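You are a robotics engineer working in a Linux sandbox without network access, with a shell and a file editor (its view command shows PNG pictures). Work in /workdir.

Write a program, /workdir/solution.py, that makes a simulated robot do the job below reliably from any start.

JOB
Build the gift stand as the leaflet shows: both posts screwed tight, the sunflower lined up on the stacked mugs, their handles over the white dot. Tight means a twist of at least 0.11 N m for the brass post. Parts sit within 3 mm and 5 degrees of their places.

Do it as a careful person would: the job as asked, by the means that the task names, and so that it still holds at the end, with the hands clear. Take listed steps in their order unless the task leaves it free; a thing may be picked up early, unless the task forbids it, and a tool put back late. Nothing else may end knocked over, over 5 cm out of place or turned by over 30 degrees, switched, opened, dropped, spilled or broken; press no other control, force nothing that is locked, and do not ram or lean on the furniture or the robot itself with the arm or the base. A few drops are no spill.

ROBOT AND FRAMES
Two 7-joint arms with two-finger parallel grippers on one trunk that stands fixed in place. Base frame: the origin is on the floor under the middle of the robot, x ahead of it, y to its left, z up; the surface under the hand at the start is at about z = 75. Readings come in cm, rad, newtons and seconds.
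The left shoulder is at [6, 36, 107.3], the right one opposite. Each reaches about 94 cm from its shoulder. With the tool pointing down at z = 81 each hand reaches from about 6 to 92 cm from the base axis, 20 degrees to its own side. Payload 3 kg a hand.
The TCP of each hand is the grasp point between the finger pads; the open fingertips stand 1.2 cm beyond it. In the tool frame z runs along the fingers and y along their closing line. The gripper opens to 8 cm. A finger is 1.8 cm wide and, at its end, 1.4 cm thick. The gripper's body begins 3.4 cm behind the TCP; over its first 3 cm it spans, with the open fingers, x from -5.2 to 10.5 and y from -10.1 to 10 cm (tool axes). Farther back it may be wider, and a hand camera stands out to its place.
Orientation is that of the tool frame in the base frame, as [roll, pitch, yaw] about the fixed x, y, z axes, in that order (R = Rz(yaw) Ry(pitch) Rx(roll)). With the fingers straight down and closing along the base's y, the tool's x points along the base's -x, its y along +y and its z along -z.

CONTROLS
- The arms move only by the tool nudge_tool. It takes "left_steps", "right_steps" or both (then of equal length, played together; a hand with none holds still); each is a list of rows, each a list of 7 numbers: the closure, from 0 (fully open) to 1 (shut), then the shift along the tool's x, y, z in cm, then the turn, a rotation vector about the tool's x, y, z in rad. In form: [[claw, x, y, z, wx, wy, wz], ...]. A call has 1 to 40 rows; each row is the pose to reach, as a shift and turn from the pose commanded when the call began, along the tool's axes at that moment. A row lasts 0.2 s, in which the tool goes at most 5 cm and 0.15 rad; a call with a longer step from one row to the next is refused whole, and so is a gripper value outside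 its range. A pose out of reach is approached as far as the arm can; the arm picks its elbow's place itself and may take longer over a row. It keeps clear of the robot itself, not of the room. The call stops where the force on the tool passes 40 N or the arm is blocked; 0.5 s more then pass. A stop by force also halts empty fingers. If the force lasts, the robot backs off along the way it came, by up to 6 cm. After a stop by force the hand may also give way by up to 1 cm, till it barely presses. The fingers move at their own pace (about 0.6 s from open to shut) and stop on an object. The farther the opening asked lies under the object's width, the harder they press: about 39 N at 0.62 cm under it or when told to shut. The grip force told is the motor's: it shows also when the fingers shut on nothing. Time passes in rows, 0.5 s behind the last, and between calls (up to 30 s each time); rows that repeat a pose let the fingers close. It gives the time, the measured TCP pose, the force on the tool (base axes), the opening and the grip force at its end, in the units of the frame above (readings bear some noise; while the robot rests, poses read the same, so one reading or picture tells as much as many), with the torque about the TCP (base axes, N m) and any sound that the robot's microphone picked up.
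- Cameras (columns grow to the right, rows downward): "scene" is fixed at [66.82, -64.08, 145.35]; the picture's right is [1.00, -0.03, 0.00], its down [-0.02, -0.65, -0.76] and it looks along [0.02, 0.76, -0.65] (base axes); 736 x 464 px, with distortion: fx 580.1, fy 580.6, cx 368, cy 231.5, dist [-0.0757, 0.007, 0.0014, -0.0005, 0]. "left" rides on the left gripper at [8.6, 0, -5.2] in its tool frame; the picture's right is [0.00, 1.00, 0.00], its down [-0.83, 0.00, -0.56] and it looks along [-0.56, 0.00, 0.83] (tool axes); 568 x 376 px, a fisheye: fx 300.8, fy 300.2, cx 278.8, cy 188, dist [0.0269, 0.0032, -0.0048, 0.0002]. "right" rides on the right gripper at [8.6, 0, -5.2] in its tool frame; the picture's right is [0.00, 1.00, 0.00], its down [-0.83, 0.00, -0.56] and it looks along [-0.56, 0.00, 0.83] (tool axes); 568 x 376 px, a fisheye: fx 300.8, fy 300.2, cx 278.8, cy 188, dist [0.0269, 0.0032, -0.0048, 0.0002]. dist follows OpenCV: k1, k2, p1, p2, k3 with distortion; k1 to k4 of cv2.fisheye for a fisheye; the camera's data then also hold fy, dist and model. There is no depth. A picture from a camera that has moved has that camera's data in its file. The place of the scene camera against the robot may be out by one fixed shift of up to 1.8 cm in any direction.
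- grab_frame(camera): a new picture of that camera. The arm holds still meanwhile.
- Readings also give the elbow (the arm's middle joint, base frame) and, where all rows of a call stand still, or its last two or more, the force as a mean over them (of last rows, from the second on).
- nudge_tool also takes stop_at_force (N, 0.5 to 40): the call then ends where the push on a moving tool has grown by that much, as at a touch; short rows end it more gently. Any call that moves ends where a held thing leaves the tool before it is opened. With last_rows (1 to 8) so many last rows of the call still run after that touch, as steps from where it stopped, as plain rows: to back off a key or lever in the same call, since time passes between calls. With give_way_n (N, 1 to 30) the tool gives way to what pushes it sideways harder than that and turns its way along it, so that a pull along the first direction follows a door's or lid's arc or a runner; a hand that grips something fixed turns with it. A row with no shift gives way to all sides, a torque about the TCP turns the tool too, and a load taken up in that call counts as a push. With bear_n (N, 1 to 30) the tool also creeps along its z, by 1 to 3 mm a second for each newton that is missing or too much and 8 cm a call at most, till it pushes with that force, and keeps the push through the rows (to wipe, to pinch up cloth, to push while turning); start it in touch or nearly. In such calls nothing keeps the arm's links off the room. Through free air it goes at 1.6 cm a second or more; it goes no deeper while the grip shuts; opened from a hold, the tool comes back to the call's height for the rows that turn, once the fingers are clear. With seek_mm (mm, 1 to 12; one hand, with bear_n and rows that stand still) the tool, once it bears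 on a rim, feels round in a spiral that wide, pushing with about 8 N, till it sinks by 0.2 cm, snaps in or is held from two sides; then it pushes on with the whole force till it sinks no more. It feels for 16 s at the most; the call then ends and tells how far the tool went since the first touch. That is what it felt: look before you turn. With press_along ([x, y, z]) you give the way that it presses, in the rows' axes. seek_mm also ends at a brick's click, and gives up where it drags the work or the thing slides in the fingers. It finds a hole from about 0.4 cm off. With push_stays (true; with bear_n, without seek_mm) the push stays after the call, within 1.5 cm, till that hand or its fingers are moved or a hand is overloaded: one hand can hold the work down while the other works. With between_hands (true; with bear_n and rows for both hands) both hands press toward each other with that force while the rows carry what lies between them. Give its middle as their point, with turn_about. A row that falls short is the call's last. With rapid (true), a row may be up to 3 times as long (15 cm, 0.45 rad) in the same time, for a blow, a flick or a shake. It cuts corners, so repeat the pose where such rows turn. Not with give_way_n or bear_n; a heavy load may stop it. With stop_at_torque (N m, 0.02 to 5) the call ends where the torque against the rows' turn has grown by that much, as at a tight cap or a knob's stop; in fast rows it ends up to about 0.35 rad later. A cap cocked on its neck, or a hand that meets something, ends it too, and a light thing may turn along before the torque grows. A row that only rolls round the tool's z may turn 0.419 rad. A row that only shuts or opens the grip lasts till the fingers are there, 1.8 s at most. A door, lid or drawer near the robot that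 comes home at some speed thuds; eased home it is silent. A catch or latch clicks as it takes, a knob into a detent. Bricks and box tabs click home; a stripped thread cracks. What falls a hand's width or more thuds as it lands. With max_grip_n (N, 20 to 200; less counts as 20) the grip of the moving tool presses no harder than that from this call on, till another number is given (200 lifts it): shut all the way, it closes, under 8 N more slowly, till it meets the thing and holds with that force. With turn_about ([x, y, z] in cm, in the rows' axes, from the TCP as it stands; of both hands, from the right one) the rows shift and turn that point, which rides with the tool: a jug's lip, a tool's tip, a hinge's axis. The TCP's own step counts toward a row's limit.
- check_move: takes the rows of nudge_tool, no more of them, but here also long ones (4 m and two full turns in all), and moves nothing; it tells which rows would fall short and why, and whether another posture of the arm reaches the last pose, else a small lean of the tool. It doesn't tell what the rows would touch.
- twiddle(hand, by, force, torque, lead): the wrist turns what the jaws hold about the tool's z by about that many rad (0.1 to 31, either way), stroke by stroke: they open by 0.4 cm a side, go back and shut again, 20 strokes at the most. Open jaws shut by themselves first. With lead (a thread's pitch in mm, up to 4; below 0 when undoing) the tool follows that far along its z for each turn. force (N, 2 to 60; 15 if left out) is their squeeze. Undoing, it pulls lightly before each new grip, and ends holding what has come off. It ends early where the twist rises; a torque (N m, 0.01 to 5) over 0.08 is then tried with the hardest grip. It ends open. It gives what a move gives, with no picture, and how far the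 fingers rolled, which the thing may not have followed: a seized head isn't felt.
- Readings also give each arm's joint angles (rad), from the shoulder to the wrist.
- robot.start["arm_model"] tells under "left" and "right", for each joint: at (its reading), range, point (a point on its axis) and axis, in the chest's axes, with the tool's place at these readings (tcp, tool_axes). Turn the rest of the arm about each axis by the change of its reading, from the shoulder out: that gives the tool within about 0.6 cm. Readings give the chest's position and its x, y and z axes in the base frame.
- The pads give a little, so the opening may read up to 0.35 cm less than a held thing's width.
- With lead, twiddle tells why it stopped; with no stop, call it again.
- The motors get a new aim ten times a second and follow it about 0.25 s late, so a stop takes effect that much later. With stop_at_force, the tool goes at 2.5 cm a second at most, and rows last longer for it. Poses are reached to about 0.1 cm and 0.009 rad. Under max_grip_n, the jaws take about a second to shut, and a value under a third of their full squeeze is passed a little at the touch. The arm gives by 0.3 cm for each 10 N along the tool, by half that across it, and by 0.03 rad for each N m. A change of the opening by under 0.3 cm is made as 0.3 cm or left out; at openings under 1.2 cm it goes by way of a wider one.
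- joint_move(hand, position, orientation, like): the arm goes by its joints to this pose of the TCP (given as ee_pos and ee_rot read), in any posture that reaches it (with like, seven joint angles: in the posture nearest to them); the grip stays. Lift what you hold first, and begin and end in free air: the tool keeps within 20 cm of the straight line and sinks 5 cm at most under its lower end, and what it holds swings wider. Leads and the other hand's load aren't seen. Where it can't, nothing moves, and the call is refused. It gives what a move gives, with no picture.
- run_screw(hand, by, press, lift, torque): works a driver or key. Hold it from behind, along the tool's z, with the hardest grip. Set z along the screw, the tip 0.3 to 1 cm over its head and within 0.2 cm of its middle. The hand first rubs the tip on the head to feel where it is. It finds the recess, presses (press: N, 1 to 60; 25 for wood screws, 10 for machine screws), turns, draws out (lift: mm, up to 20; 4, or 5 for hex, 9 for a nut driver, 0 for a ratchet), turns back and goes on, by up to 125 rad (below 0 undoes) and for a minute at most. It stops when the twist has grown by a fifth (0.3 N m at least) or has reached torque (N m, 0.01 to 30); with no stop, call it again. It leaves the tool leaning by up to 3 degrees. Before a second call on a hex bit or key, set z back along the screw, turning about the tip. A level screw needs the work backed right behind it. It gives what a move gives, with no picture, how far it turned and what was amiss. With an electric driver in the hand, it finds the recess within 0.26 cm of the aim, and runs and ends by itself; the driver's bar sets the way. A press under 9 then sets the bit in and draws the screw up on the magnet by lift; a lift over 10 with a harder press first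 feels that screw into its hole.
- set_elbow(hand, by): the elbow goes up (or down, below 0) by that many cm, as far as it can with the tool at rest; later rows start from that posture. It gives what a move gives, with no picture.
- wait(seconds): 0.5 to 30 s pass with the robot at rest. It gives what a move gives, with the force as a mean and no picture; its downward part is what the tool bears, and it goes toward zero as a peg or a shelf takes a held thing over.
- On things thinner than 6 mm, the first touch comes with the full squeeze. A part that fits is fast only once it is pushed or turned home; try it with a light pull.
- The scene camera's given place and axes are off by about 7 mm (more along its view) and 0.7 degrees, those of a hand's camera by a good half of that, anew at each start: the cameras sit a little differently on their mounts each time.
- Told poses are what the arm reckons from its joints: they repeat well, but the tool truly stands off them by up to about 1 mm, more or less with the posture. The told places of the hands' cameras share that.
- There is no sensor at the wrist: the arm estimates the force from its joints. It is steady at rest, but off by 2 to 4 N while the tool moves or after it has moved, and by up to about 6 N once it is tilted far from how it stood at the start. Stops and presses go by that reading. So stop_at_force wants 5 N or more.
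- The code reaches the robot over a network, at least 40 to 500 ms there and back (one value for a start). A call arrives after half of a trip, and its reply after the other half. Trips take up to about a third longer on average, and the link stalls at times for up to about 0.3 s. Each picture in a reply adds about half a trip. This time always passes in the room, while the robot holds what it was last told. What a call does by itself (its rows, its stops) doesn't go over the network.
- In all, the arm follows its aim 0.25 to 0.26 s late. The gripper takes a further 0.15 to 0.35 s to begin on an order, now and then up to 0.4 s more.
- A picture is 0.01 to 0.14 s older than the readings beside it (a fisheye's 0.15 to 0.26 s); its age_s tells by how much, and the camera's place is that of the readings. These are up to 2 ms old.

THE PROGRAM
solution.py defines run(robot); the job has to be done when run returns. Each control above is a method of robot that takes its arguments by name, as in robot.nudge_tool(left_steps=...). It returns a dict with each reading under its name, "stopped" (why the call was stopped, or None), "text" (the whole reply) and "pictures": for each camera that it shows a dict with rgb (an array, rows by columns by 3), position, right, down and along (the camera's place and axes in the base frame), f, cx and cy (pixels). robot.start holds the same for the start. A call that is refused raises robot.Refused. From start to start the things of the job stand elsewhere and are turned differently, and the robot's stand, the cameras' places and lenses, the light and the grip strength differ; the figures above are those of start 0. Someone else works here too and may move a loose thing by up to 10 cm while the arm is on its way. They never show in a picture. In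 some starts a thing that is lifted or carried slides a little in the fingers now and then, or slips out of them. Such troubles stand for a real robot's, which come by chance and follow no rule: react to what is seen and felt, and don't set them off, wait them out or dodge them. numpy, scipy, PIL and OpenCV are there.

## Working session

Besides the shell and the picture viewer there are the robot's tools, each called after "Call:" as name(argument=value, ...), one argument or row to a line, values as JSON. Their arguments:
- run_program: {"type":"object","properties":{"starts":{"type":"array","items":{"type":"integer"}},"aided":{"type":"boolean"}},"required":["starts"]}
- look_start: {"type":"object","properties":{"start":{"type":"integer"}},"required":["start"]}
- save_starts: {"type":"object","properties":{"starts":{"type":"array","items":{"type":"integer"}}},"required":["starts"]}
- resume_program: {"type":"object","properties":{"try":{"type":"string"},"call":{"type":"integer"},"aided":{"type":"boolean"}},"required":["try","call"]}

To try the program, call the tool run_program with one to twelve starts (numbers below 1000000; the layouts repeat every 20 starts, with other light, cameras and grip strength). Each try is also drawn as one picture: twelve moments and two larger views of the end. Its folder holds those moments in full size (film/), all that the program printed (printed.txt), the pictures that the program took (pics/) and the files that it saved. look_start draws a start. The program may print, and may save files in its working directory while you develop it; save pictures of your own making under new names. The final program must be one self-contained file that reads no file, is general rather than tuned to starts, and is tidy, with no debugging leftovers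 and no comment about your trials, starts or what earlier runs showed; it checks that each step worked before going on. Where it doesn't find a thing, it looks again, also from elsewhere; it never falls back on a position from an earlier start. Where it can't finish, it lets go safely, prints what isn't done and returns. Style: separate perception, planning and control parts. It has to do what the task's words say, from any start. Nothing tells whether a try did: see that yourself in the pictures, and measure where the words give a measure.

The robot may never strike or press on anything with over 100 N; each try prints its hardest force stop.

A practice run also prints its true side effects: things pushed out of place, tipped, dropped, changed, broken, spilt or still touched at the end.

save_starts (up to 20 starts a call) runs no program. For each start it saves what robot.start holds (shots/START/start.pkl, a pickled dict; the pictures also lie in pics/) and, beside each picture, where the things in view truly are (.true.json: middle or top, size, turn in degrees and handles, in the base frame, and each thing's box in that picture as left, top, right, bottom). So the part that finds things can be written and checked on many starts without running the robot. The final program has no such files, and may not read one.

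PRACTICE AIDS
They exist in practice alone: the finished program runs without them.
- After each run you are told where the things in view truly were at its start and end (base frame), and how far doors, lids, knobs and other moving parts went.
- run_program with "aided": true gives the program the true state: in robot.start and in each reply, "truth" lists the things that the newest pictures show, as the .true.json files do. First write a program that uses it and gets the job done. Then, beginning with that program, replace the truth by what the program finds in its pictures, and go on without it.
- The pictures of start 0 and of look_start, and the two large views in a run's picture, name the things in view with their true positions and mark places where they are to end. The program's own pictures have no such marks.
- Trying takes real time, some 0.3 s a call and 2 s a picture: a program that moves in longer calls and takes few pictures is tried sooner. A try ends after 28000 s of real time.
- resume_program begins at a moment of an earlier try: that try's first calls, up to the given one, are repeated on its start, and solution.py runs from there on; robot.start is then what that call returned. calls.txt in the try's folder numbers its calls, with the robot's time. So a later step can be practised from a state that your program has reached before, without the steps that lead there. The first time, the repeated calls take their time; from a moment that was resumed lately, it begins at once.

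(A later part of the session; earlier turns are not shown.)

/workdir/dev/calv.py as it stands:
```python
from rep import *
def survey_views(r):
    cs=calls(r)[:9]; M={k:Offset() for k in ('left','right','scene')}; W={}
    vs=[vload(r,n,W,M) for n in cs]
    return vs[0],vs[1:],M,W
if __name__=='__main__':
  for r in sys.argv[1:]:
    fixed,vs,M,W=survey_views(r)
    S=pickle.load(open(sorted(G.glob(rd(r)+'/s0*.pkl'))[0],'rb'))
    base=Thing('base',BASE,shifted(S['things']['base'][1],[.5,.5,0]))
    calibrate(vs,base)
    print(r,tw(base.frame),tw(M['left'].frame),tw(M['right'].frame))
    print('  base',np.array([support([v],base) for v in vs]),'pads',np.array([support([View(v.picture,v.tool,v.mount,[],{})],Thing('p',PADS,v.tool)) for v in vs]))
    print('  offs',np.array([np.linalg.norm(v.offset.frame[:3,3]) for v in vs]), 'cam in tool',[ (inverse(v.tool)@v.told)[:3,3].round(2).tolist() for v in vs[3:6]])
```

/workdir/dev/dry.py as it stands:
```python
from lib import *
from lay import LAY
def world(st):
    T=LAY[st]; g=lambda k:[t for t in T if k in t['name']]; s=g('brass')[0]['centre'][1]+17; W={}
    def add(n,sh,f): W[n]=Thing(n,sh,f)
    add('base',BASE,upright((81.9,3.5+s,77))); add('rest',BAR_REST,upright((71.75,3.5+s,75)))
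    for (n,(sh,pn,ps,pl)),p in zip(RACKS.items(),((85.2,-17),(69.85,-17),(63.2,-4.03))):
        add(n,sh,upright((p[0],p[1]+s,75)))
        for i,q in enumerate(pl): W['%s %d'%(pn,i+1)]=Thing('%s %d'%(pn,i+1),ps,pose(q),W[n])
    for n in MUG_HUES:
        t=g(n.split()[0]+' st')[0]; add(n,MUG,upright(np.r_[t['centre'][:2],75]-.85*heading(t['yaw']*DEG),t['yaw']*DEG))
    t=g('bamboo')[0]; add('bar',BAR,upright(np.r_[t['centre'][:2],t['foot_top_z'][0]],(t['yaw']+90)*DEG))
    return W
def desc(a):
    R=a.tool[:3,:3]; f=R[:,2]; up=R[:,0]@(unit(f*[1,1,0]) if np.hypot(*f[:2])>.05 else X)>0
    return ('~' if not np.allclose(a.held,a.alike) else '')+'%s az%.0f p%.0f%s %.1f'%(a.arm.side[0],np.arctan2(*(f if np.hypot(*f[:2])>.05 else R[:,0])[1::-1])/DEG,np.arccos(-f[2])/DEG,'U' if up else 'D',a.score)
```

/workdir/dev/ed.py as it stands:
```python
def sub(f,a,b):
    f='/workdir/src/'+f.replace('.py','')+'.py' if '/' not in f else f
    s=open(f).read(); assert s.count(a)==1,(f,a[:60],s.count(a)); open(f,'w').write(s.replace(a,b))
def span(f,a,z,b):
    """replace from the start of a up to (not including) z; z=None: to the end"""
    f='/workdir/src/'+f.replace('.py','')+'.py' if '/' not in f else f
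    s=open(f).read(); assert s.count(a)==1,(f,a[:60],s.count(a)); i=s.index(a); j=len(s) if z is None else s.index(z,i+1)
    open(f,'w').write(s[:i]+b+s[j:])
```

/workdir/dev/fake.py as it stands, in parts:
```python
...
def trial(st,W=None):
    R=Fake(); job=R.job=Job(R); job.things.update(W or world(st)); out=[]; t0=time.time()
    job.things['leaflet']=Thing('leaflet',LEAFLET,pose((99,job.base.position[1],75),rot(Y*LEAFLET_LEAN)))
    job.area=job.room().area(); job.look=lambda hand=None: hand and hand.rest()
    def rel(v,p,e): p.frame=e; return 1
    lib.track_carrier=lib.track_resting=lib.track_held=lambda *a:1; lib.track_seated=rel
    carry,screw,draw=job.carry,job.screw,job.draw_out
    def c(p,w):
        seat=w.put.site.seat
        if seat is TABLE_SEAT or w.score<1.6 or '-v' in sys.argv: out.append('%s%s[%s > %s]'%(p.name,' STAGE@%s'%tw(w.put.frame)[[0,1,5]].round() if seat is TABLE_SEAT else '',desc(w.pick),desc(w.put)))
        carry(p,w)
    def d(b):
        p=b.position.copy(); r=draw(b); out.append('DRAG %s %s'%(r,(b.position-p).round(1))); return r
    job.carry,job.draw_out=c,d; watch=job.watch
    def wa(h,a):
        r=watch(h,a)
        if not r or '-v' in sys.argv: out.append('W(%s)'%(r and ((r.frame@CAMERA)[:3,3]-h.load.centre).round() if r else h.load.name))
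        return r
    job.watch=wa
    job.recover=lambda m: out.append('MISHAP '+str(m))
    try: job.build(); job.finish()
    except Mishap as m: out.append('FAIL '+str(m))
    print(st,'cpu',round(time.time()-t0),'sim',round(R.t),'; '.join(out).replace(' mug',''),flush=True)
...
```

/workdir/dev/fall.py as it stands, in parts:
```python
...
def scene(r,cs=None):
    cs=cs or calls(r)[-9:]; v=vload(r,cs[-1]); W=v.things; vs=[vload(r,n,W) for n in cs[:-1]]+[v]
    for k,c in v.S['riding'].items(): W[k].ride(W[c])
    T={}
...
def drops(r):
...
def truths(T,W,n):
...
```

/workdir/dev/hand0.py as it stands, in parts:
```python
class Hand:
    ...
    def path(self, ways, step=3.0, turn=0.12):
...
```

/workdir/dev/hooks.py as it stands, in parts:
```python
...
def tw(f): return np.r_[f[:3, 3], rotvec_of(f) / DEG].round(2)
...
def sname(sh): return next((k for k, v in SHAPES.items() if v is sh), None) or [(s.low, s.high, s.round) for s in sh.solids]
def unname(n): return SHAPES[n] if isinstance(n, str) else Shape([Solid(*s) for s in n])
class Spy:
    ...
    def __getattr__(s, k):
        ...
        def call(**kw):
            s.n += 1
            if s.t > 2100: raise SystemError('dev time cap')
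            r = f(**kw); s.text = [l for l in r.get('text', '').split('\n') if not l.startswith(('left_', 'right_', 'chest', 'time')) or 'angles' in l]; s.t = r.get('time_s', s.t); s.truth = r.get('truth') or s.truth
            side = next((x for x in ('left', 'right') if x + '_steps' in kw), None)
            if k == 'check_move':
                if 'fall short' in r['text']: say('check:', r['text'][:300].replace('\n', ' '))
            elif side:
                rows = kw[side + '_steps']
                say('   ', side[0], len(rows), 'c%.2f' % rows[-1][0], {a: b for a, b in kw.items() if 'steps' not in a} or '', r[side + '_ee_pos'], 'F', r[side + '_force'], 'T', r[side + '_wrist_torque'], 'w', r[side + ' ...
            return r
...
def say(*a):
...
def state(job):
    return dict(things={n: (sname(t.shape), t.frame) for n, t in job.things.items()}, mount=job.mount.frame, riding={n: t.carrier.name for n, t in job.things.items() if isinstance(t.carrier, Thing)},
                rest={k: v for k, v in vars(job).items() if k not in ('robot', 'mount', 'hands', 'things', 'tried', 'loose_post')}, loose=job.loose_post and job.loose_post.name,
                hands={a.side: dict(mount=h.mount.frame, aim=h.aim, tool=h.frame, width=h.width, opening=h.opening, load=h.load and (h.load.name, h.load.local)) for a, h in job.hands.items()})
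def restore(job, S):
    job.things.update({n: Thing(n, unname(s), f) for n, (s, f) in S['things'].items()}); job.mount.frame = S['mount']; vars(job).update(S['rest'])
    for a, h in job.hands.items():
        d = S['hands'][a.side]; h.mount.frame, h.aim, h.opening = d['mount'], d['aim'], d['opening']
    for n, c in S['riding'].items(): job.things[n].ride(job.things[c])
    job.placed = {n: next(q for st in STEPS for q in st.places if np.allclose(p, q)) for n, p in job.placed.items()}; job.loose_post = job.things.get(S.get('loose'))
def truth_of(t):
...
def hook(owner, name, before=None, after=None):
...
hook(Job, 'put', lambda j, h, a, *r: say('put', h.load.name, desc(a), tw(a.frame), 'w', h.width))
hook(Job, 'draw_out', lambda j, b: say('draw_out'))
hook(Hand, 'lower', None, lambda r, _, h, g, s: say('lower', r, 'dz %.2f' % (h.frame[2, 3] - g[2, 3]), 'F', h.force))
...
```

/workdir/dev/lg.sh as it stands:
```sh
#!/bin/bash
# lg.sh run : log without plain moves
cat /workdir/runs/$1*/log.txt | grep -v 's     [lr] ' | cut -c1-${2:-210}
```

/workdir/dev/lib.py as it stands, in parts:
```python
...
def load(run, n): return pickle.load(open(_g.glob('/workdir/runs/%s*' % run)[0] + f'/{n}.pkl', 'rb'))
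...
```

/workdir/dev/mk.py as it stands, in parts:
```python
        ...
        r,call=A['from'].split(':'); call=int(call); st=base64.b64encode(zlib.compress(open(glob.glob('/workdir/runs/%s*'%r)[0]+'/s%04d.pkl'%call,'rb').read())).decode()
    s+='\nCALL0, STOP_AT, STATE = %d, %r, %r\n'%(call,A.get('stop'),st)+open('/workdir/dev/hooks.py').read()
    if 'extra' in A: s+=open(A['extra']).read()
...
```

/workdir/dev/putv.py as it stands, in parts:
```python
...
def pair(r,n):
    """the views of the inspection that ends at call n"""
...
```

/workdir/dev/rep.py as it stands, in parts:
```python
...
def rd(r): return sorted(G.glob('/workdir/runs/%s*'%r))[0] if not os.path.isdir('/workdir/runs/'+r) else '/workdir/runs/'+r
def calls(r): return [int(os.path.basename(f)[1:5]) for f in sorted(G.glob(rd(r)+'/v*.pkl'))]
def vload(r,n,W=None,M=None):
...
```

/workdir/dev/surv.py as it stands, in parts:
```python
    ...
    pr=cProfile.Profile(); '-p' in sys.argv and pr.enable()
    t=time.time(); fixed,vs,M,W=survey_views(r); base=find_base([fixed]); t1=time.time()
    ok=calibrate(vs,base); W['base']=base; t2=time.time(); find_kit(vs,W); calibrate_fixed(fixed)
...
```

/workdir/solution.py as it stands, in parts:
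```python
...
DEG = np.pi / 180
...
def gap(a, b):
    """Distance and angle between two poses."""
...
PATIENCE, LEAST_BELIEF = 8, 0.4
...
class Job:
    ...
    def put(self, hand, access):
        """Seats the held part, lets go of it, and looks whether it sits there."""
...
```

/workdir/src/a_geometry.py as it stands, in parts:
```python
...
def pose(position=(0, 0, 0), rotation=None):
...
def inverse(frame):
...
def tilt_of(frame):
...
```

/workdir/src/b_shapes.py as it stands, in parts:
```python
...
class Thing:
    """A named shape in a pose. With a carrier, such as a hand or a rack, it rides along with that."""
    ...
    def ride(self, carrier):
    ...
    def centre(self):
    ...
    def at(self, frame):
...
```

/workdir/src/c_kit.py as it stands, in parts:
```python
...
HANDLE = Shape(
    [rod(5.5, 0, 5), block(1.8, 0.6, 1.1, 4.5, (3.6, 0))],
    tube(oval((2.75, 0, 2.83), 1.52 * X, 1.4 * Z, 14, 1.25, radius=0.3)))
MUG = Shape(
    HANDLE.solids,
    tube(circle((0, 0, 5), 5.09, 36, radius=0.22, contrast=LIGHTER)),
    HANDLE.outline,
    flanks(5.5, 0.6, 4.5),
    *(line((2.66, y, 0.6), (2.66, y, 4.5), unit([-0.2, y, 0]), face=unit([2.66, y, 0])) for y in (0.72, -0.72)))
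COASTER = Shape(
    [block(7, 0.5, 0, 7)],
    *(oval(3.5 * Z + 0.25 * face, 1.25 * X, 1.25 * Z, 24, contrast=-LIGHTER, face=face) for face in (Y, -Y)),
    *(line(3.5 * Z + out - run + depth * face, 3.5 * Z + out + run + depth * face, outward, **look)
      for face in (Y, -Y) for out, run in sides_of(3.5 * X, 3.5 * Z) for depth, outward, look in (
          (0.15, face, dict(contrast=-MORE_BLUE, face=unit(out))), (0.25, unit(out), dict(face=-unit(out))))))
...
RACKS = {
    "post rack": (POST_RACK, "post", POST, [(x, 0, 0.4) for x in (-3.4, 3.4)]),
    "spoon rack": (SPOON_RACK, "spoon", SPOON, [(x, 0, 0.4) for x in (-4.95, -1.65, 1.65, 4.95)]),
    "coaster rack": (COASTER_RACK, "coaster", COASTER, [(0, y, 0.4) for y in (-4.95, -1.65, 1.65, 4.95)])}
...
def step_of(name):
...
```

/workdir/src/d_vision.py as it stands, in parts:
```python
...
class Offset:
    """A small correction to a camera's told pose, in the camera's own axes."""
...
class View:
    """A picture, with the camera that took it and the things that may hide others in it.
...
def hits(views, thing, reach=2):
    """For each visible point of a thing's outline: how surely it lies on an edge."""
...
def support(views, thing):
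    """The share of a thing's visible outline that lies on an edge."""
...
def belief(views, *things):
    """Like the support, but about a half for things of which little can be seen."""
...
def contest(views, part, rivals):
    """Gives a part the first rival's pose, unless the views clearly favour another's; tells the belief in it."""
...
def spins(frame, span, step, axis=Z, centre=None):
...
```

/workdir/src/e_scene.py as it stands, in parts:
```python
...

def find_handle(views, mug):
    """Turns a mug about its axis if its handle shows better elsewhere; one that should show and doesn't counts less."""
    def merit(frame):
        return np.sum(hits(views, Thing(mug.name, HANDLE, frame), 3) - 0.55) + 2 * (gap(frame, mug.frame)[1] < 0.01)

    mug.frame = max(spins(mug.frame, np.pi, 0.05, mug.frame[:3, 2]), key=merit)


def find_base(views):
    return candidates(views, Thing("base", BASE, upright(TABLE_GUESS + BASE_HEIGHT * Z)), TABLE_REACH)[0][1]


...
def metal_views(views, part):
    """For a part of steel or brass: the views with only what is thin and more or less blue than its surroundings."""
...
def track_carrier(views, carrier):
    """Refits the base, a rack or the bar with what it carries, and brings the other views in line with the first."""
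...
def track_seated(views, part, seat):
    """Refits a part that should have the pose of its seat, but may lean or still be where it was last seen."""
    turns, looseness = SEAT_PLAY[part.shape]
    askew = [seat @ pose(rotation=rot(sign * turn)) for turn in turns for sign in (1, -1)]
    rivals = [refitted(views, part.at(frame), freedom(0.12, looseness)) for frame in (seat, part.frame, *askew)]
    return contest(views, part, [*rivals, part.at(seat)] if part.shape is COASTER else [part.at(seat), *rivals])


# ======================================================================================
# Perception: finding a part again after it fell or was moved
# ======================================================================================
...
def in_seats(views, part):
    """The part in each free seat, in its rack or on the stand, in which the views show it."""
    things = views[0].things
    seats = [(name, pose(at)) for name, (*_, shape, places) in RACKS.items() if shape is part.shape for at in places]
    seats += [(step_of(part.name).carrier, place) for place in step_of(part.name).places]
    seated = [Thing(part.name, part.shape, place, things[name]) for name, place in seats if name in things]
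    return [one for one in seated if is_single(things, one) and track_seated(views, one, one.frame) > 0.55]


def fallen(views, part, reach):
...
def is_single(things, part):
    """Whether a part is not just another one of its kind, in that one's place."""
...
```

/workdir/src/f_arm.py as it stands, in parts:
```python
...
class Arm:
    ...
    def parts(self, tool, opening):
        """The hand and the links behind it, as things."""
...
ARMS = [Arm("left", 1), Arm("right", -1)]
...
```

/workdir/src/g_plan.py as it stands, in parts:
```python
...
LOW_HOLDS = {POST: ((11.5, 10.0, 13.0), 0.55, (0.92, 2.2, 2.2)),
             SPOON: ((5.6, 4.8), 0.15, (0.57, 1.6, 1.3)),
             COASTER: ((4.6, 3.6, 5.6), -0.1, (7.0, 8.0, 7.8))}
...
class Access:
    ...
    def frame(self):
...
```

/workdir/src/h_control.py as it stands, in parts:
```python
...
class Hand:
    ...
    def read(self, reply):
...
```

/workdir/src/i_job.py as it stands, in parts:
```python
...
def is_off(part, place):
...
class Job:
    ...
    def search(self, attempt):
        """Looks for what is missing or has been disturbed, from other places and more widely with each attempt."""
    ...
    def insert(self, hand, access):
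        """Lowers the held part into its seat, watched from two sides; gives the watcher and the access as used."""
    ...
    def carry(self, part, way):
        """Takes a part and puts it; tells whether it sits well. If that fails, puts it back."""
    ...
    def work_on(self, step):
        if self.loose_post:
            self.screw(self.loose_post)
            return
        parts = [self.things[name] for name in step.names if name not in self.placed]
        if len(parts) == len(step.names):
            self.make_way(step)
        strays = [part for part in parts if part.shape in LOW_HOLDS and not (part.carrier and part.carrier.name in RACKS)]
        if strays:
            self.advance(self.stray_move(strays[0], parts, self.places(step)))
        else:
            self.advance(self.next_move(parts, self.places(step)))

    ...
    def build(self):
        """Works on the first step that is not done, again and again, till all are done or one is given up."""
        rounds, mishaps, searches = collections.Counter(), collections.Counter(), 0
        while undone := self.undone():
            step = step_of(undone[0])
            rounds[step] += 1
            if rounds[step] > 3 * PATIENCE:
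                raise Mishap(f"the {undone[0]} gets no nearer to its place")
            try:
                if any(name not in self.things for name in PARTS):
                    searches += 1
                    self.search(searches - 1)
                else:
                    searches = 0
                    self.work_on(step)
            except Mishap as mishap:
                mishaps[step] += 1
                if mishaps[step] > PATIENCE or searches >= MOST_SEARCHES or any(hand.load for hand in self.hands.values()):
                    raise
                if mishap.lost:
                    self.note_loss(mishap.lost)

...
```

```bash
cd /workdir; cat > /tmp/e.py <<'E'
import sys; sys.path.insert(0,'/workdir/dev')
from ed import *
H='/workdir/dev/hooks.py'
sub(H,"s.t > 2100","s.t > 3600")
sub(H,"if k not in ('robot', 'mount', 'hands', 'things', 'tried', 'loose_post')}","if k not in ('robot', 'mount', 'hands', 'things', 'tried', 'loose_post', 'lost')}, lost=[(t.name, sname(t.shape), t.frame) for t in job.lost]")
sub(H,"    for n, c in S['riding'].items(): job.things[n].ride(job.things[c])","    job.lost = [Thing(n, unname(s), f) for n, s, f in S.get('lost', [])]\n    for n, c in S['riding'].items(): job.things[n].ride(job.things[c])")
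sub(H,"hook(Job, 'draw_out'","""hook(Job, 'search', lambda j, a: (pickle.dump(state(j), open('s%04d.pkl' % SPY.n, 'wb')), say('SEARCH', a, 'cpu %.0f' % time.process_time())))
hook(globals(), 'find_part', None, lambda r, _, v, p, reach: (say('FIND', p.name, r, tw(p.frame), 'tilt %.0f' % (tilt_of(p.frame) / DEG), p.carrier and p.carrier.name, truth_of(p), 'cpu %.0f' % time.process_time()), print('#%d' % SPY.n, 'FIND', p.name, r, p.centre.round(), 'tilt %.0f' % (tilt_of(p.frame) / DEG), p.carrier and p.carrier.name)))
hook(Job, 'draw_out'""")
F='/workdir/dev/fake.py'
sub(F,"        carry(p,w)\n","        return carry(p,w)\n")
sub(F,"job.recover=lambda m: out.append('MISHAP '+str(m))","job.note_loss=lambda m: out.append('LOSS '+str(m))")
sub('/workdir/dev/surv.py',"base=find_base([fixed])","base=find_base(vs)")
sub('/workdir/dev/calv.py',"""    cs=calls(r)[:9]; M={k:Offset() for k in ('left','right','scene')}; W={}
    vs=[vload(r,n,W,M) for n in cs]
""","""    cs=calls(r)[:12]; M={k:Offset() for k in ('left','right','scene')}; W={}
    vs=[vload(r,n,W,M) for n in cs]
    if vs[0].cam!='scene': return vs[-1],vs[3:-1],M,W
    vs=vs[:9]
""")
E
./py /tmp/e.py; cat > dev/base0.py <<'E'
from lib import *
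import time
for st in sys.argv[1:]:
    S=pickle.load(open('/workdir/shots/%s/start.pkl'%st,'rb')); vs=[]; W={}
    tools={a.side:pose(S[a.side+'_ee_pos'],Rotation.from_euler('xyz',S[a.side+'_ee_rot']).as_matrix()) for a in ARMS}
    arms=[p for a in ARMS for p in a.parts(tools[a.side],8.0)]
    vs=[View(S['pictures'][c],tools.get(c),Offset(),arms,W) for c in ('left','right','scene')]
    t=time.time(); b=find_base(vs); print(st,tw(b.frame),'%.0fs'%(time.time()-t),flush=True)
E
cd dev; (../py base0.py 0 1 2 3 4 5 6 7 8 9 10 11 12 13 14 15 16 17 18 19 > /tmp/o0 2>&1 &) ; ../py surv.py 030_start76 033_start81 033_start87; cat /tmp/o0; cat ../py
```

```text
#!/bin/bash
cd /workdir; PYTHONPATH=$PYTHONPATH:/workdir/dev:/workdir OMP_NUM_THREADS=1 OPENBLAS_NUM_THREADS=1 exec python3 "$@"
python3.13: can't open file '/workdir/surv.py': [Errno 2] No such file or directory
```

```bash
cd /workdir; (./py dev/base0.py 0 1 2 3 4 5 6 7 8 9 10 11 12 13 14 15 16 17 18 19 > /tmp/o0 2>&1 &) ; ./py dev/surv.py 030_start76 033_start81 033_start87; cat /tmp/o0
```

```text
030_start76 True 1.00 21 cpu 93 [] min [(0.55, 'coaster 2')] []
033_start81 True 0.99 21 cpu 78 [] min [(0.44, 'coaster 2')] ['spoon 4 [-0.01 -0.03 -0.03] 2.9 0.4']
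033_start87 True 1.00 21 cpu 89 [] min [(0.53, 'coaster 2')] ['spoon 1 [ 0.02  0.06 -0.09] 2.1 0.7', 'spoon 3 [ 0.01  0.01 -0.09] 3.1 0.4', 'spoon 4 [ 0.01  0.01 -0.09] 2.8 0.5']
peak MB 233
0 [82.53  4.34 77.02  0.    0.   -0.5 ] 4s
1 [82.42  8.71 77.    0.    0.    0.01] 5s
2 [79.87  2.65 77.    0.    0.    0.13] 4s
3 [81.74  3.89 77.    0.    0.    0.13] 4s
4 [81.94  2.68 76.99  0.    0.   -0.38] 4s
5 [81.4   2.45 77.    0.    0.   -1.23] 5s
6 [81.84  3.09 77.    0.    0.   -0.27] 5s
7 [81.95 13.44 77.    0.    0.   -0.25] 6s
8 [82.13  8.28 77.01  0.    0.    0.23] 5s
9 [82.2   3.67 77.02  0.    0.    0.33] 5s
10 [81.91  4.89 76.99  0.    0.   -0.01] 4s
11 [81.08 14.39 77.    0.    0.    2.1 ] 6s
12 [81.91  3.59 77.    0.    0.    0.6 ] 6s
13 [81.88  8.85 77.    0.    0.   -0.42] 5s
14 [81.84  9.11 76.99  0.    0.    0.86] 5s
15 [80.59  4.15 77.    0.    0.    0.25] 4s
16 [81.13  3.3  76.99  0.    0.    0.18] 4s
17 [81.45  3.26 76.98  0.    0.    0.09] 4s
18 [81.77  3.56 77.01  0.    0.    0.54] 4s
19 [81.68  3.05 76.99  0.    0.   -0.17] 4s
```

```bash
cd /workdir; cat > /tmp/t1.py <<'E'
from fall import *
for r,kind in (('031_start43','spoon'),('031_start46','coaster')):
    vs,W,T=scene(r); track_carrier(vs,W['base']); ps=[p for n,p in drops(r) if kind in n]
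    for p in ps:
        print(r,p.name,tw(p.frame),[(x['centre'],x['tilt'],x['yaw']) for x in truths(T,W,p.name)])
        seats=[(name,pose(at)) for name,(*_,shape,places) in RACKS.items() if shape is p.shape for at in places]
        for name,place in seats:
            one=Thing(p.name,p.shape,place,W[name])
            if is_single(W,one):
                c=one.centre; b=track_seated(vs,one,one.frame); o2=Thing(p.name,p.shape,place,W[name]); mv=metal_views(vs,o2)
                b2=track_seated(vs+mv,o2,o2.frame) if mv else 0
                print('  ',c.round(1),'%.2f'%b,tw(one.frame),'metal %.2f %.2f'%(b2,support(mv,o2) if mv else 0),tw(o2.frame))
E
./py /tmp/t1.py
```

```text
031_start43 spoon 2 [ 68.12 -16.9   90.32   1.45   1.5    8.41] [([68.2, -17.2, 80.6], 5, -104.0), ([83.6, -8.7, 77.4], 83, -22.0)]
   [ 68.3 -16.9  80.5] 0.54 [ 68.13 -16.86  75.52   5.14   1.59   0.19] metal 0.43 0.29 [ 68.11 -16.83  75.47   4.86   1.66   0.19]
   [ 71.6 -16.9  80.5] 0.23 [ 71.69 -17.03  75.18   0.22  -5.39   0.12] metal 0.12 0.01 [ 71.7  -17.03  75.18   0.18  -5.48   0.12]
031_start43 spoon 3 [ 77.96 -13.33  90.84   1.35   1.89   1.24] [([68.2, -17.2, 80.6], 5, -104.0), ([83.6, -8.7, 77.4], 83, -22.0)]
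   [ 68.3 -16.9  80.5] 0.54 [ 68.13 -16.86  75.52   5.14   1.59   0.19] metal 0.43 0.29 [ 68.11 -16.83  75.47   4.86   1.66   0.19]
   [ 71.6 -16.9  80.5] 0.23 [ 71.69 -17.03  75.18   0.22  -5.39   0.12] metal 0.12 0.01 [ 71.7  -17.03  75.18   0.18  -5.48   0.12]
031_start46 coaster 4 [67.08  2.3  82.52  0.32  0.37 -0.17] [([63.1, 1.3, 78.9], 82, -90.0)]
   [63.2 -9.2 78.8] 0.16 [63.19 -9.2  75.5  -2.93 -0.01 -0.24] metal 0.00 0.00 [63.17 -9.18 75.31  0.    0.   -0.07]
   [63.2 -5.9 78.8] 0.17 [63.21 -5.86 75.15 -1.76  0.16 -0.53] metal 0.00 0.00 [63.18 -5.88 75.31  0.    0.   -0.07]
   [63.2 -2.6 78.8] 0.19 [63.28 -2.53 74.86  4.56  0.1  -0.13] metal 0.00 0.00 [63.18 -2.58 75.31  0.    0.   -0.07]
   [63.2  0.7 78.8] 0.74 [63.13  0.74 75.4  -8.29 -0.03  0.09] metal 0.00 0.00 [63.19  0.72 75.31  0.    0.   -0.07]
```

```bash
cd /workdir; cat > /tmp/e.py <<'E'
import sys; sys.path.insert(0,'/workdir/dev')
from ed import *
sub('e_scene',"""    return [one for one in seated if is_single(things, one) and track_seated(views, one, one.frame) > 0.55]
""","""    return [one for one in seated
            if is_single(things, one) and min(track_seated(views, one, one.frame), support(views, one)) > 0.45]
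""")
E
./py /tmp/e.py; dev/lg.sh 033_start95 | grep -A3 -B3 "seated" | sed -n '20,50p'; grep -c seated runs/03[03]*/log.txt
```

```text
#211 454s seated post 2 0.50 off [0. 0. 0. 0. 0. 0.] TRUE [88.6, -17.0, 85.7] yaw -90.0 tilt 0 z [75.4, 96.0]
#215 464s put post 2 r az16 p30U w2.1 s2.2 [85.85 -1.39 76.93  0.    0.   15.6 ] w 2.16
#220 473s watch [-8. 29. 10.]
#224 476s carrier base 0.86 [82.11  3.63 76.94  0.    0.    0.62] moved [-0.09  0.05  0.02  0.02] [array([-0.05, -0.11, -0.14])] TRUE [82.1, 3.6, 76.6] yaw -90.0 tilt 0 z [75.0, 78.2]
--
#226 484s lower True dz 0.41 F [-2.5, 1.8, 0.9]
#232 491s carrier base 0.84 [82.08  3.62 76.93  0.    0.    0.55] moved [-0.03 -0.   -0.02 -0.07] [array([-0.08, -0.13, -0.16])] TRUE [82.1, 3.6, 76.6] yaw -90.0 tilt 0 z [75.0, 78.2]
#232 491s contest [50, 63, 62, 3, 12, -24, -21]
#232 491s seated post 2 0.72 off [ 0.01 -0.05 -0.02 -0.22  0.11  0.  ] TRUE [85.8, -1.4, 87.7] yaw -60.0 tilt 0 z [77.4, 98.0]
#232 491s STEP post 1 cpu 126
#232 491s approach post 2 r az61 p35D w2.1 s2.3
#240 506s carrier base 0.89 [82.15  3.6  76.89  0.    0.    0.46] moved [ 0.06 -0.02 -0.04 -0.09] [] TRUE [82.1, 3.6, 76.6] yaw -90.0 tilt 0 z [75.0, 78.2]
--
#392 832s lower True dz 0.09 F [-0.2, 0.4, 2.9]
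#398 838s carrier base 0.74 [82.09  3.63 76.92  0.    0.    0.64] moved [-0.03  0.02  0.03 -0.01] [array([ 0.  , -0.04, -0.  ])] TRUE [82.2, 3.6, 76.6] yaw -90.0 tilt 0 z [75.0, 78.2]
#398 838s contest [58, 62, 62, 63, 52, 58, 64, 53, 49]
#398 838s seated green mug 0.68 off [0. 0. 0. 0. 0. 0.] TRUE [80.7, 2.7, 79.0] yaw -90.0 tilt 0 z [76.5, 81.5]
#398 838s STEP teal mug cpu 151
#398 838s approach teal mug l az89 p42U w5.5 s2.4
#405 862s contest [48, 48, -1, 51]
--
#419 888s lower True dz 0.14 F [0.4, -1.3, 3.2]
#425 895s carrier base 0.67 [82.09  3.61 76.91  0.    0.    0.71] moved [-0.02  0.01  0.01  0.06] [array([ 0.05, -0.01, -0.16])] TRUE [82.2, 3.6, 76.6] yaw -90.0 tilt 0 z [75.0, 78.2]
#425 895s contest [7, 62, 63, 62, 47, 57, 3, 51, 53]
#425 895s seated teal mug 0.70 off [-0.04 -0.13  0.03  0.86  0.11  0.73] TRUE [80.7, 2.6, 83.5] yaw -89.0 tilt 0 z [81.0, 86.0]
#425 895s STEP blue mug cpu 168
#425 895s approach blue mug l az18 p42U w5.5 s2.1
#432 927s contest [45, 45, 45, 41]
--
#444 951s held blue mug 0.82 [ 59.91  13.76  77.83   0.44   0.03 -90.51] moved [-0.01  0.03  0.    0.35  0.3  -0.46] TRUE [59.9, 13.0, 80.4] yaw -90.0 tilt 0 z [77.9, 82.9]
#446 957s lower True dz 0.06 F [-1.6, -1.1, 3.2]
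runs/030_start43/log.txt:0
runs/030_start46/log.txt:0
runs/030_start49/log.txt:0
runs/030_start51/log.txt:0
runs/030_start52/log.txt:0
runs/030_start53/log.txt:0
runs/030_start67/log.txt:0
runs/030_start68/log.txt:1
runs/030_start74/log.txt:0
runs/030_start76/log.txt:9
runs/030_start77/log.txt:0
runs/030_start78/log.txt:0
runs/033_start81/log.txt:28
runs/033_start84/log.txt:32
runs/033_start86/log.txt:23
runs/033_start87/log.txt:1
runs/033_start90/log.txt:36
runs/033_start92/log.txt:40
runs/033_start95/log.txt:28
runs/033_start96/log.txt:0
```

```bash
cd /workdir; cat > dev/seatv.py <<'E'
# seatv.py kind runs : redo the look after each put
from putv import *
from evalp import true,errs
import re
for r in sys.argv[2:]:
    L=open(rd(r)+'/log.txt').read().split('\n'); put=None
    for l in L:
        if m:=re.match(r'#(\d+) \d+s put (.*?) [lr] az.*?\[(.*?)\]',l): put=m[2],np.array(m[3].split(),float)
        if (m:=re.match(r'#(\d+) \d+s seated (.*?) \d\.\d\d',l)) and put and put[0]==m[2]:
            n=put[0]; put_,put=put,None
            if sys.argv[1] not in n: continue
            vs,W,_=pair(r,int(m[1])); p=W[n]
            if not p.carrier: continue
            track_carrier(vs,p.carrier); C=p.carrier
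            seat=min([C.frame@q for q in step_of(n).places],key=lambda f:gap(f,p.frame)[0]) if C.name in('base','bar') else p.frame
            b=track_seated(vs,p,seat); f=p.frame
            if p.shape is MUG: find_handle(vs,p)
            t=re.search('TRUE.*',l)
            print(r[-2:],m[1],n,'%.2f'%b,'off',is_off(p.at(f),p.at(seat)),tw(inverse(seat)@f).round(1),'handle %.0f'%(gap(f,p.frame)[1]/DEG),t and t[0][:45],flush=True)
E
R="033_start81 033_start84 033_start86 033_start90 033_start92 033_start95"; ./py dev/seatv.py mug $R > /tmp/o1 2>&1 & ./py dev/seatv.py spoon $R; wait; cat /tmp/o1
```

```text
81 646 spoon 3 0.71 off False [ 0.1 -0.  -0.   0.1 -0.1 -0. ] handle 0 TRUE [85.5, -2.3, 95.2] yaw -90.0 tilt 0 z [9
81 673 spoon 2 0.71 off False [-0.  -0.  -0.   0.1 -0.1 -0. ] handle 0 TRUE [85.5, 0.4, 95.2] yaw -90.0 tilt 0 z [90
81 792 spoon 1 0.58 off False [ 0.  -0.  -0.   1.2  0.6  0. ] handle 0 TRUE [64.9, -12.2, 80.6] yaw -90.0 tilt 4 z [
81 912 spoon 1 0.56 off False [-0.  0.  0.  0.  0.  0.] handle 0 TRUE [64.9, -12.2, 80.6] yaw -90.0 tilt 4 z [
81 1009 spoon 1 0.35 off True [-0.1 -0.1  0.   1.1  5.9 -0.1] handle 0 TRUE [86.9, 0.8, 95.2] yaw -149.0 tilt 0 z [9
84 642 spoon 3 0.65 off False [ 0.  0.  0. -0. -0.  0.] handle 0 TRUE [85.9, -4.3, 95.2] yaw -89.0 tilt 0 z [9
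84 669 spoon 3 0.74 off False [ 0.  0.  0. -0.  0.  0.] handle 0 TRUE [86.1, -7.0, 95.2] yaw -89.0 tilt 0 z [9
84 721 spoon 2 0.62 off False [-0.  0.  0.  0.  0.  0.] handle 0 TRUE [68.2, -17.2, 80.6] yaw -89.0 tilt 4 z [
84 768 spoon 1 0.72 off False [-0.  -0.1  0.   1.1  0.7 -0. ] handle 0 TRUE [64.9, -17.2, 80.6] yaw -88.0 tilt 4 z [
84 814 spoon 1 0.76 off False [-0.  0.  0.  0. -0.  0.] handle 0 TRUE [64.9, -17.2, 80.6] yaw -89.0 tilt 4 z [
84 860 spoon 1 0.77 off False [0. 0. 0. 0. 0. 0.] handle 0 TRUE [64.9, -17.2, 80.6] yaw -90.0 tilt 4 z [
84 930 spoon 1 0.77 off False [0. 0. 0. 0. 0. 0.] handle 0 TRUE [64.9, -17.2, 80.6] yaw -90.0 tilt 4 z [
86 751 spoon 3 0.74 off False [-0.1  0.1 -0.  -0.  -0.2 -0. ] handle 0 TRUE [85.7, -4.3, 95.2] yaw -90.0 tilt 0 z [9
86 778 spoon 3 0.71 off False [ 0.  0. -0.  0.  0. -0.] handle 0 TRUE [85.8, -7.1, 95.2] yaw -90.0 tilt 0 z [9
90 690 spoon 1 0.65 off False [ 0.  -0.   0.  -0.5 -0.4 -0. ] handle 0 TRUE [85.6, -4.5, 95.2] yaw -90.0 tilt 0 z [9
90 718 spoon 1 0.68 off False [ 0.  -0.   0.1 -0.5 -0.1 -0. ] handle 0 TRUE [85.7, -4.5, 95.2] yaw -90.0 tilt 0 z [9
90 770 spoon 2 0.67 off True [ 0.2 -0.  -0.1  1.3 -4.3  0.1] handle 0 TRUE [67.9, -17.2, 80.6] yaw -89.0 tilt 3 z [
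90 816 spoon 2 0.68 off False [-0.   0.  -0.   0.4 -0.3  0. ] handle 0 TRUE [67.9, -17.2, 80.6] yaw -78.0 tilt 3 z [
90 887 spoon 2 0.67 off False [0. 0. 0. 0. 0. 0.] handle 0 TRUE [67.9, -17.2, 80.6] yaw -88.0 tilt 4 z [
90 963 spoon 2 0.59 off False [0. 0. 0. 0. 0. 0.] handle 0 TRUE [67.9, -17.2, 80.6] yaw -87.0 tilt 4 z [
90 1017 spoon 2 0.60 off False [ 0.  0.  0. -0.  0.  0.] handle 0 TRUE [68.0, -17.2, 80.6] yaw -88.0 tilt 4 z [
90 1063 spoon 2 0.73 off False [ 0.  0.  0. -0.  0. -0.] handle 0 TRUE [68.0, -17.2, 80.6] yaw -88.0 tilt 3 z [
92 649 spoon 1 0.67 off False [-0. -0.  0. -0.  0. -0.] handle 0 TRUE [86.4, -4.2, 95.2] yaw -88.0 tilt 0 z [9
92 676 spoon 3 0.64 off False [ 0.   0.1  0.2  0.3 -0.2  0.3] handle 0 TRUE [86.5, -6.8, 95.2] yaw -87.0 tilt 0 z [9
92 704 spoon 4 0.70 off False [ 0.  0.  0.  0.  0. -0.] handle 0 TRUE [85.7, 11.9, 95.2] yaw -88.0 tilt 0 z [9
92 731 spoon 4 0.75 off False [-0.  -0.  -0.   0.1  0.1  0. ] handle 0 TRUE [85.7, 11.8, 95.2] yaw -87.0 tilt 0 z [9
92 758 spoon 4 0.69 off False [ 0.  -0.  -0.   0.1  0.2  0. ] handle 0 TRUE [85.8, 11.8, 95.2] yaw -87.0 tilt 0 z [9
92 785 spoon 4 0.74 off False [ 0.   0.1 -0.   0.1  0.   0. ] handle 0 TRUE [85.7, 14.6, 95.2] yaw -88.0 tilt 0 z [9
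92 813 spoon 4 0.73 off False [ 0.1  0.  -0.   0.3 -0.2  0. ] handle 0 TRUE [85.7, 14.6, 95.2] yaw -87.0 tilt 0 z [9
92 841 spoon 4 0.78 off False [-0.  -0.  -0.  -0.2  0.2  0. ] handle 0 TRUE [85.6, 14.5, 95.2] yaw -87.0 tilt 0 z [9
92 868 spoon 4 0.74 off False [-0.  0.  0. -0.  0. -0.] handle 0 TRUE [85.6, 14.6, 95.2] yaw -87.0 tilt 0 z [9
92 895 spoon 4 0.77 off False [ 0.   0.  -0.   0.2  0.1 -0.1] handle 0 TRUE [85.7, 14.6, 95.2] yaw -88.0 tilt 0 z [9
92 923 spoon 4 0.78 off False [ 0.1  0.1  0.   0.4 -0.3 -0.1] handle 0 TRUE [85.7, 14.7, 95.2] yaw -87.0 tilt 0 z [9
95 720 spoon 3 0.68 off False [ 0.  0.  0. -0.  0.  0.] handle 0 TRUE [85.9, -4.4, 95.2] yaw -89.0 tilt 0 z [9
95 747 spoon 2 0.78 off False [ 0. -0.  0. -0. -0. -0.] handle 0 TRUE [86.0, -7.1, 95.2] yaw -89.0 tilt 0 z [9
95 786 spoon 4 0.76 off False [ 0.   0.  -0.   0.5  0.   0. ] handle 0 TRUE [85.6, 11.5, 95.2] yaw -89.0 tilt 0 z [9
95 814 spoon 4 0.75 off False [ 0.  0.  0. -0. -0. -0.] handle 0 TRUE [85.5, 14.3, 95.2] yaw -89.0 tilt 0 z [9
95 841 spoon 1 0.79 off False [ 0.  -0.  -0.   0.1  0.1  0.1] handle 0 TRUE [85.6, 11.5, 95.2] yaw -89.0 tilt 0 z [9
81 350 green mug 0.84 off False [ 0.   0.  -0.  -0.  -0.1 -0.1] handle 0 TRUE [80.7, 7.7, 79.0] yaw -90.0 tilt 0 z [76
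81 379 teal mug 0.87 off False [ 0.  -0.   0.  -0.3 -0.3 -0.7] handle 0 TRUE [80.6, 7.7, 83.5] yaw -91.0 tilt 0 z [81
81 438 blue mug 0.85 off False [ 0.   0.   0.  -0.2 -0.1 -0. ] handle 0 TRUE [80.7, 7.6, 88.0] yaw -90.0 tilt 0 z [85
81 468 orange mug 0.83 off False [-0.1  0.   0.   0.2 -0.4 -0.4] handle 0 TRUE [80.6, 7.8, 92.5] yaw -90.0 tilt 0 z [90
84 355 green mug 0.80 off False [-0.  -0.1  0.  -2.4  0.1  0.6] handle 0 TRUE [80.9, 2.8, 79.0] yaw -89.0 tilt 0 z [76
84 384 teal mug 0.85 off False [ 0.  -0.   0.  -0.3  0.  -0.4] handle 0 TRUE [80.8, 2.7, 83.5] yaw -89.0 tilt 0 z [81
84 446 blue mug 0.87 off False [ 0.1  0.1  0.1 -0.2 -0.4 -0.1] handle 0 TRUE [80.9, 2.7, 88.0] yaw -89.0 tilt 0 z [85
84 473 orange mug 0.84 off False [ 0.   0.   0.1 -0.3 -0.4 -0.1] handle 0 TRUE [80.9, 2.8, 92.5] yaw -89.0 tilt 0 z [90
86 373 green mug 0.89 off False [ 0.   0.   0.  -0.3 -0.1  0.1] handle 0 TRUE [80.8, 2.7, 79.0] yaw -90.0 tilt 0 z [76
86 403 teal mug 0.86 off False [ 0.   0.   0.  -0.1 -0.  -0.8] handle 0 TRUE [80.7, 2.7, 83.5] yaw -91.0 tilt 0 z [81
86 533 blue mug 0.72 off False [-0.1  0.1  0.  -0.1 -0.3 -2.2] handle 126 TRUE [81.5, 4.1, 88.0] yaw 34.0 tilt 0 z [85.
86 562 orange mug 0.79 off False [0. 0. 0. 0. 0. 0.] handle 0 TRUE [80.7, 2.8, 92.5] yaw -90.0 tilt 0 z [90
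90 346 green mug 0.81 off False [0. 0. 0. 0. 0. 0.] handle 0 TRUE [80.8, 2.7, 79.0] yaw -91.0 tilt 0 z [76
90 377 teal mug 0.83 off False [-0.   0.1  0.   0.1 -0.3 -0.9] handle 0 TRUE [80.8, 2.8, 83.5] yaw -91.0 tilt 0 z [81
90 404 blue mug 0.80 off False [-0.   0.1  0.  -0.1 -0.5 -0.5] handle 0 TRUE [80.8, 2.8, 88.0] yaw -91.0 tilt 0 z [85
90 441 orange mug 0.74 off False [ 0.2  0.   0.  -0.1 -2.9 -0.4] handle 0 TRUE [80.8, 2.8, 92.5] yaw -91.0 tilt 0 z [90
92 353 green mug 0.79 off False [ 0. -0.  0.  0.  0.  0.] handle 0 TRUE [81.1, 2.9, 79.0] yaw -88.0 tilt 0 z [76
92 382 teal mug 0.84 off False [ 0.2  0.  -0.  -0.3 -2.9  0.4] handle 0 TRUE [81.2, 2.9, 83.5] yaw -87.0 tilt 0 z [81
92 413 blue mug 0.79 off False [0. 0. 0. 0. 0. 0.] handle 0 TRUE [81.1, 2.9, 88.0] yaw -88.0 tilt 0 z [85
92 440 orange mug 0.80 off False [ 0.   0.   0.1 -0.4 -0.3 -0.3] handle 0 TRUE [81.2, 2.9, 92.5] yaw -88.0 tilt 0 z [90
95 398 green mug 0.68 off False [ 0.  0.  0.  0.  0. -0.] handle 9 TRUE [80.7, 2.7, 79.0] yaw -90.0 tilt 0 z [76
95 425 teal mug 0.70 off False [ 0.1 -0.   0.   0.9  0.1  0.7] handle 0 TRUE [80.7, 2.6, 83.5] yaw -89.0 tilt 0 z [81
95 480 blue mug 0.83 off False [ 0.   0.   0.  -0.2 -0.1 -0.4] handle 0 TRUE [80.8, 2.6, 88.0] yaw -90.0 tilt 0 z [85
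95 509 orange mug 0.70 off False [ 0.  -0.2  0.1 -3.2  0.2  1.1] handle 14 TRUE [80.8, 2.7, 92.5] yaw -89.0 tilt 0 z [90
```

```bash
cd /workdir; cat > /tmp/e.py <<'E'
import sys; sys.path.insert(0,'/workdir/dev')
from ed import *
span('e_scene','def find_handle','def find_base','''def find_handle(views, mug, least_turn=0.0):
    """Turns a mug about its axis if its handle shows better elsewhere; one that should show and doesn't counts less."""
    def merit(frame):
        return np.sum(hits(views, Thing(mug.name, HANDLE, frame), 3) - 0.55) + 2 * (gap(frame, mug.frame)[1] < 0.01)

    best = max(spins(mug.frame, np.pi, 0.05, mug.frame[:3, 2]), key=merit)
    if gap(best, mug.frame)[1] > least_turn:
        mug.frame = best


''')
sub('e_scene',"""    return contest(views, part, [*rivals, part.at(seat)] if part.shape is COASTER else [part.at(seat), *rivals])
""","""    contest(views, part, [*rivals, part.at(seat)] if part.shape is COASTER else [part.at(seat), *rivals])
    if part.shape is MUG:
        find_handle(views, part, 0.5)
    return belief(views, part)
""")
sub('i_job',"""        strays = [part for part in parts if part.shape in LOW_HOLDS and not (part.carrier and part.carrier.name in RACKS)]
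""","""        racks = [self.things[name] for name in RACKS]
        strays = [part for part in parts if part.shape in LOW_HOLDS and part.carrier not in racks]
""")
sub('i_job',"""                if mishaps[step] > PATIENCE or searches >= MOST_SEARCHES or any(hand.load for hand in self.hands.values()):
""","""                laden = any(hand.load for hand in self.hands.values())
                if laden or mishaps[step] > PATIENCE or searches >= MOST_SEARCHES:
""")
E
./py /tmp/e.py; awk 'length>120{print FILENAME": "FNR}' src/*.py; ./py dev/mk.py; (./py dev/fake.py 0 1 > /tmp/o0 2>&1 &); ./py dev/replay.py 030_start76 8; cat /tmp/o0; sed -n 1,12p dev/fake.py | head -3
```

```text
#620 0s put spoon 4 l az0 p32U w0.4 s2.2 [85.48 11.54 89.96 -0.01  0.02  0.06] w 0.30000000000000004
#625 0s watch [ -8. -29.   8.]
#631 0s lower True dz 0.12 F [0, 0, 0]
#637 0s STEP spoon 1 cpu 88
#637 0s approach spoon 1 l az3 p24D w0.4 s2.5
#649 0s put spoon 1 l az0 p25D w0.4 s1.4 [85.48 14.24 89.96 -0.01  0.02  0.06] w 0.30000000000000004
#653 0s watch [-15. -26.   8.]
#659 0s lower True dz 0.12 F [0, 0, 0]
#15 MISHAP the left arm was stopped on its way
The gift stand is built.
calls 669 time 0 cpu 91
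0 cpu 69 sim 1187 blue STAGE@[ 80.  26. -90.][l az35 p30U 2.4 > l az-80 p30U 2.4]; spoon 2[r az0 p35D 1.6 > r az0 p35D 1.3]; spoon 1[l az0 p25D 2.5 > l az0 p25D 1.4]
# fake.py layouts... : job logic + planning against an ideal robot
from dry import *
import types
```

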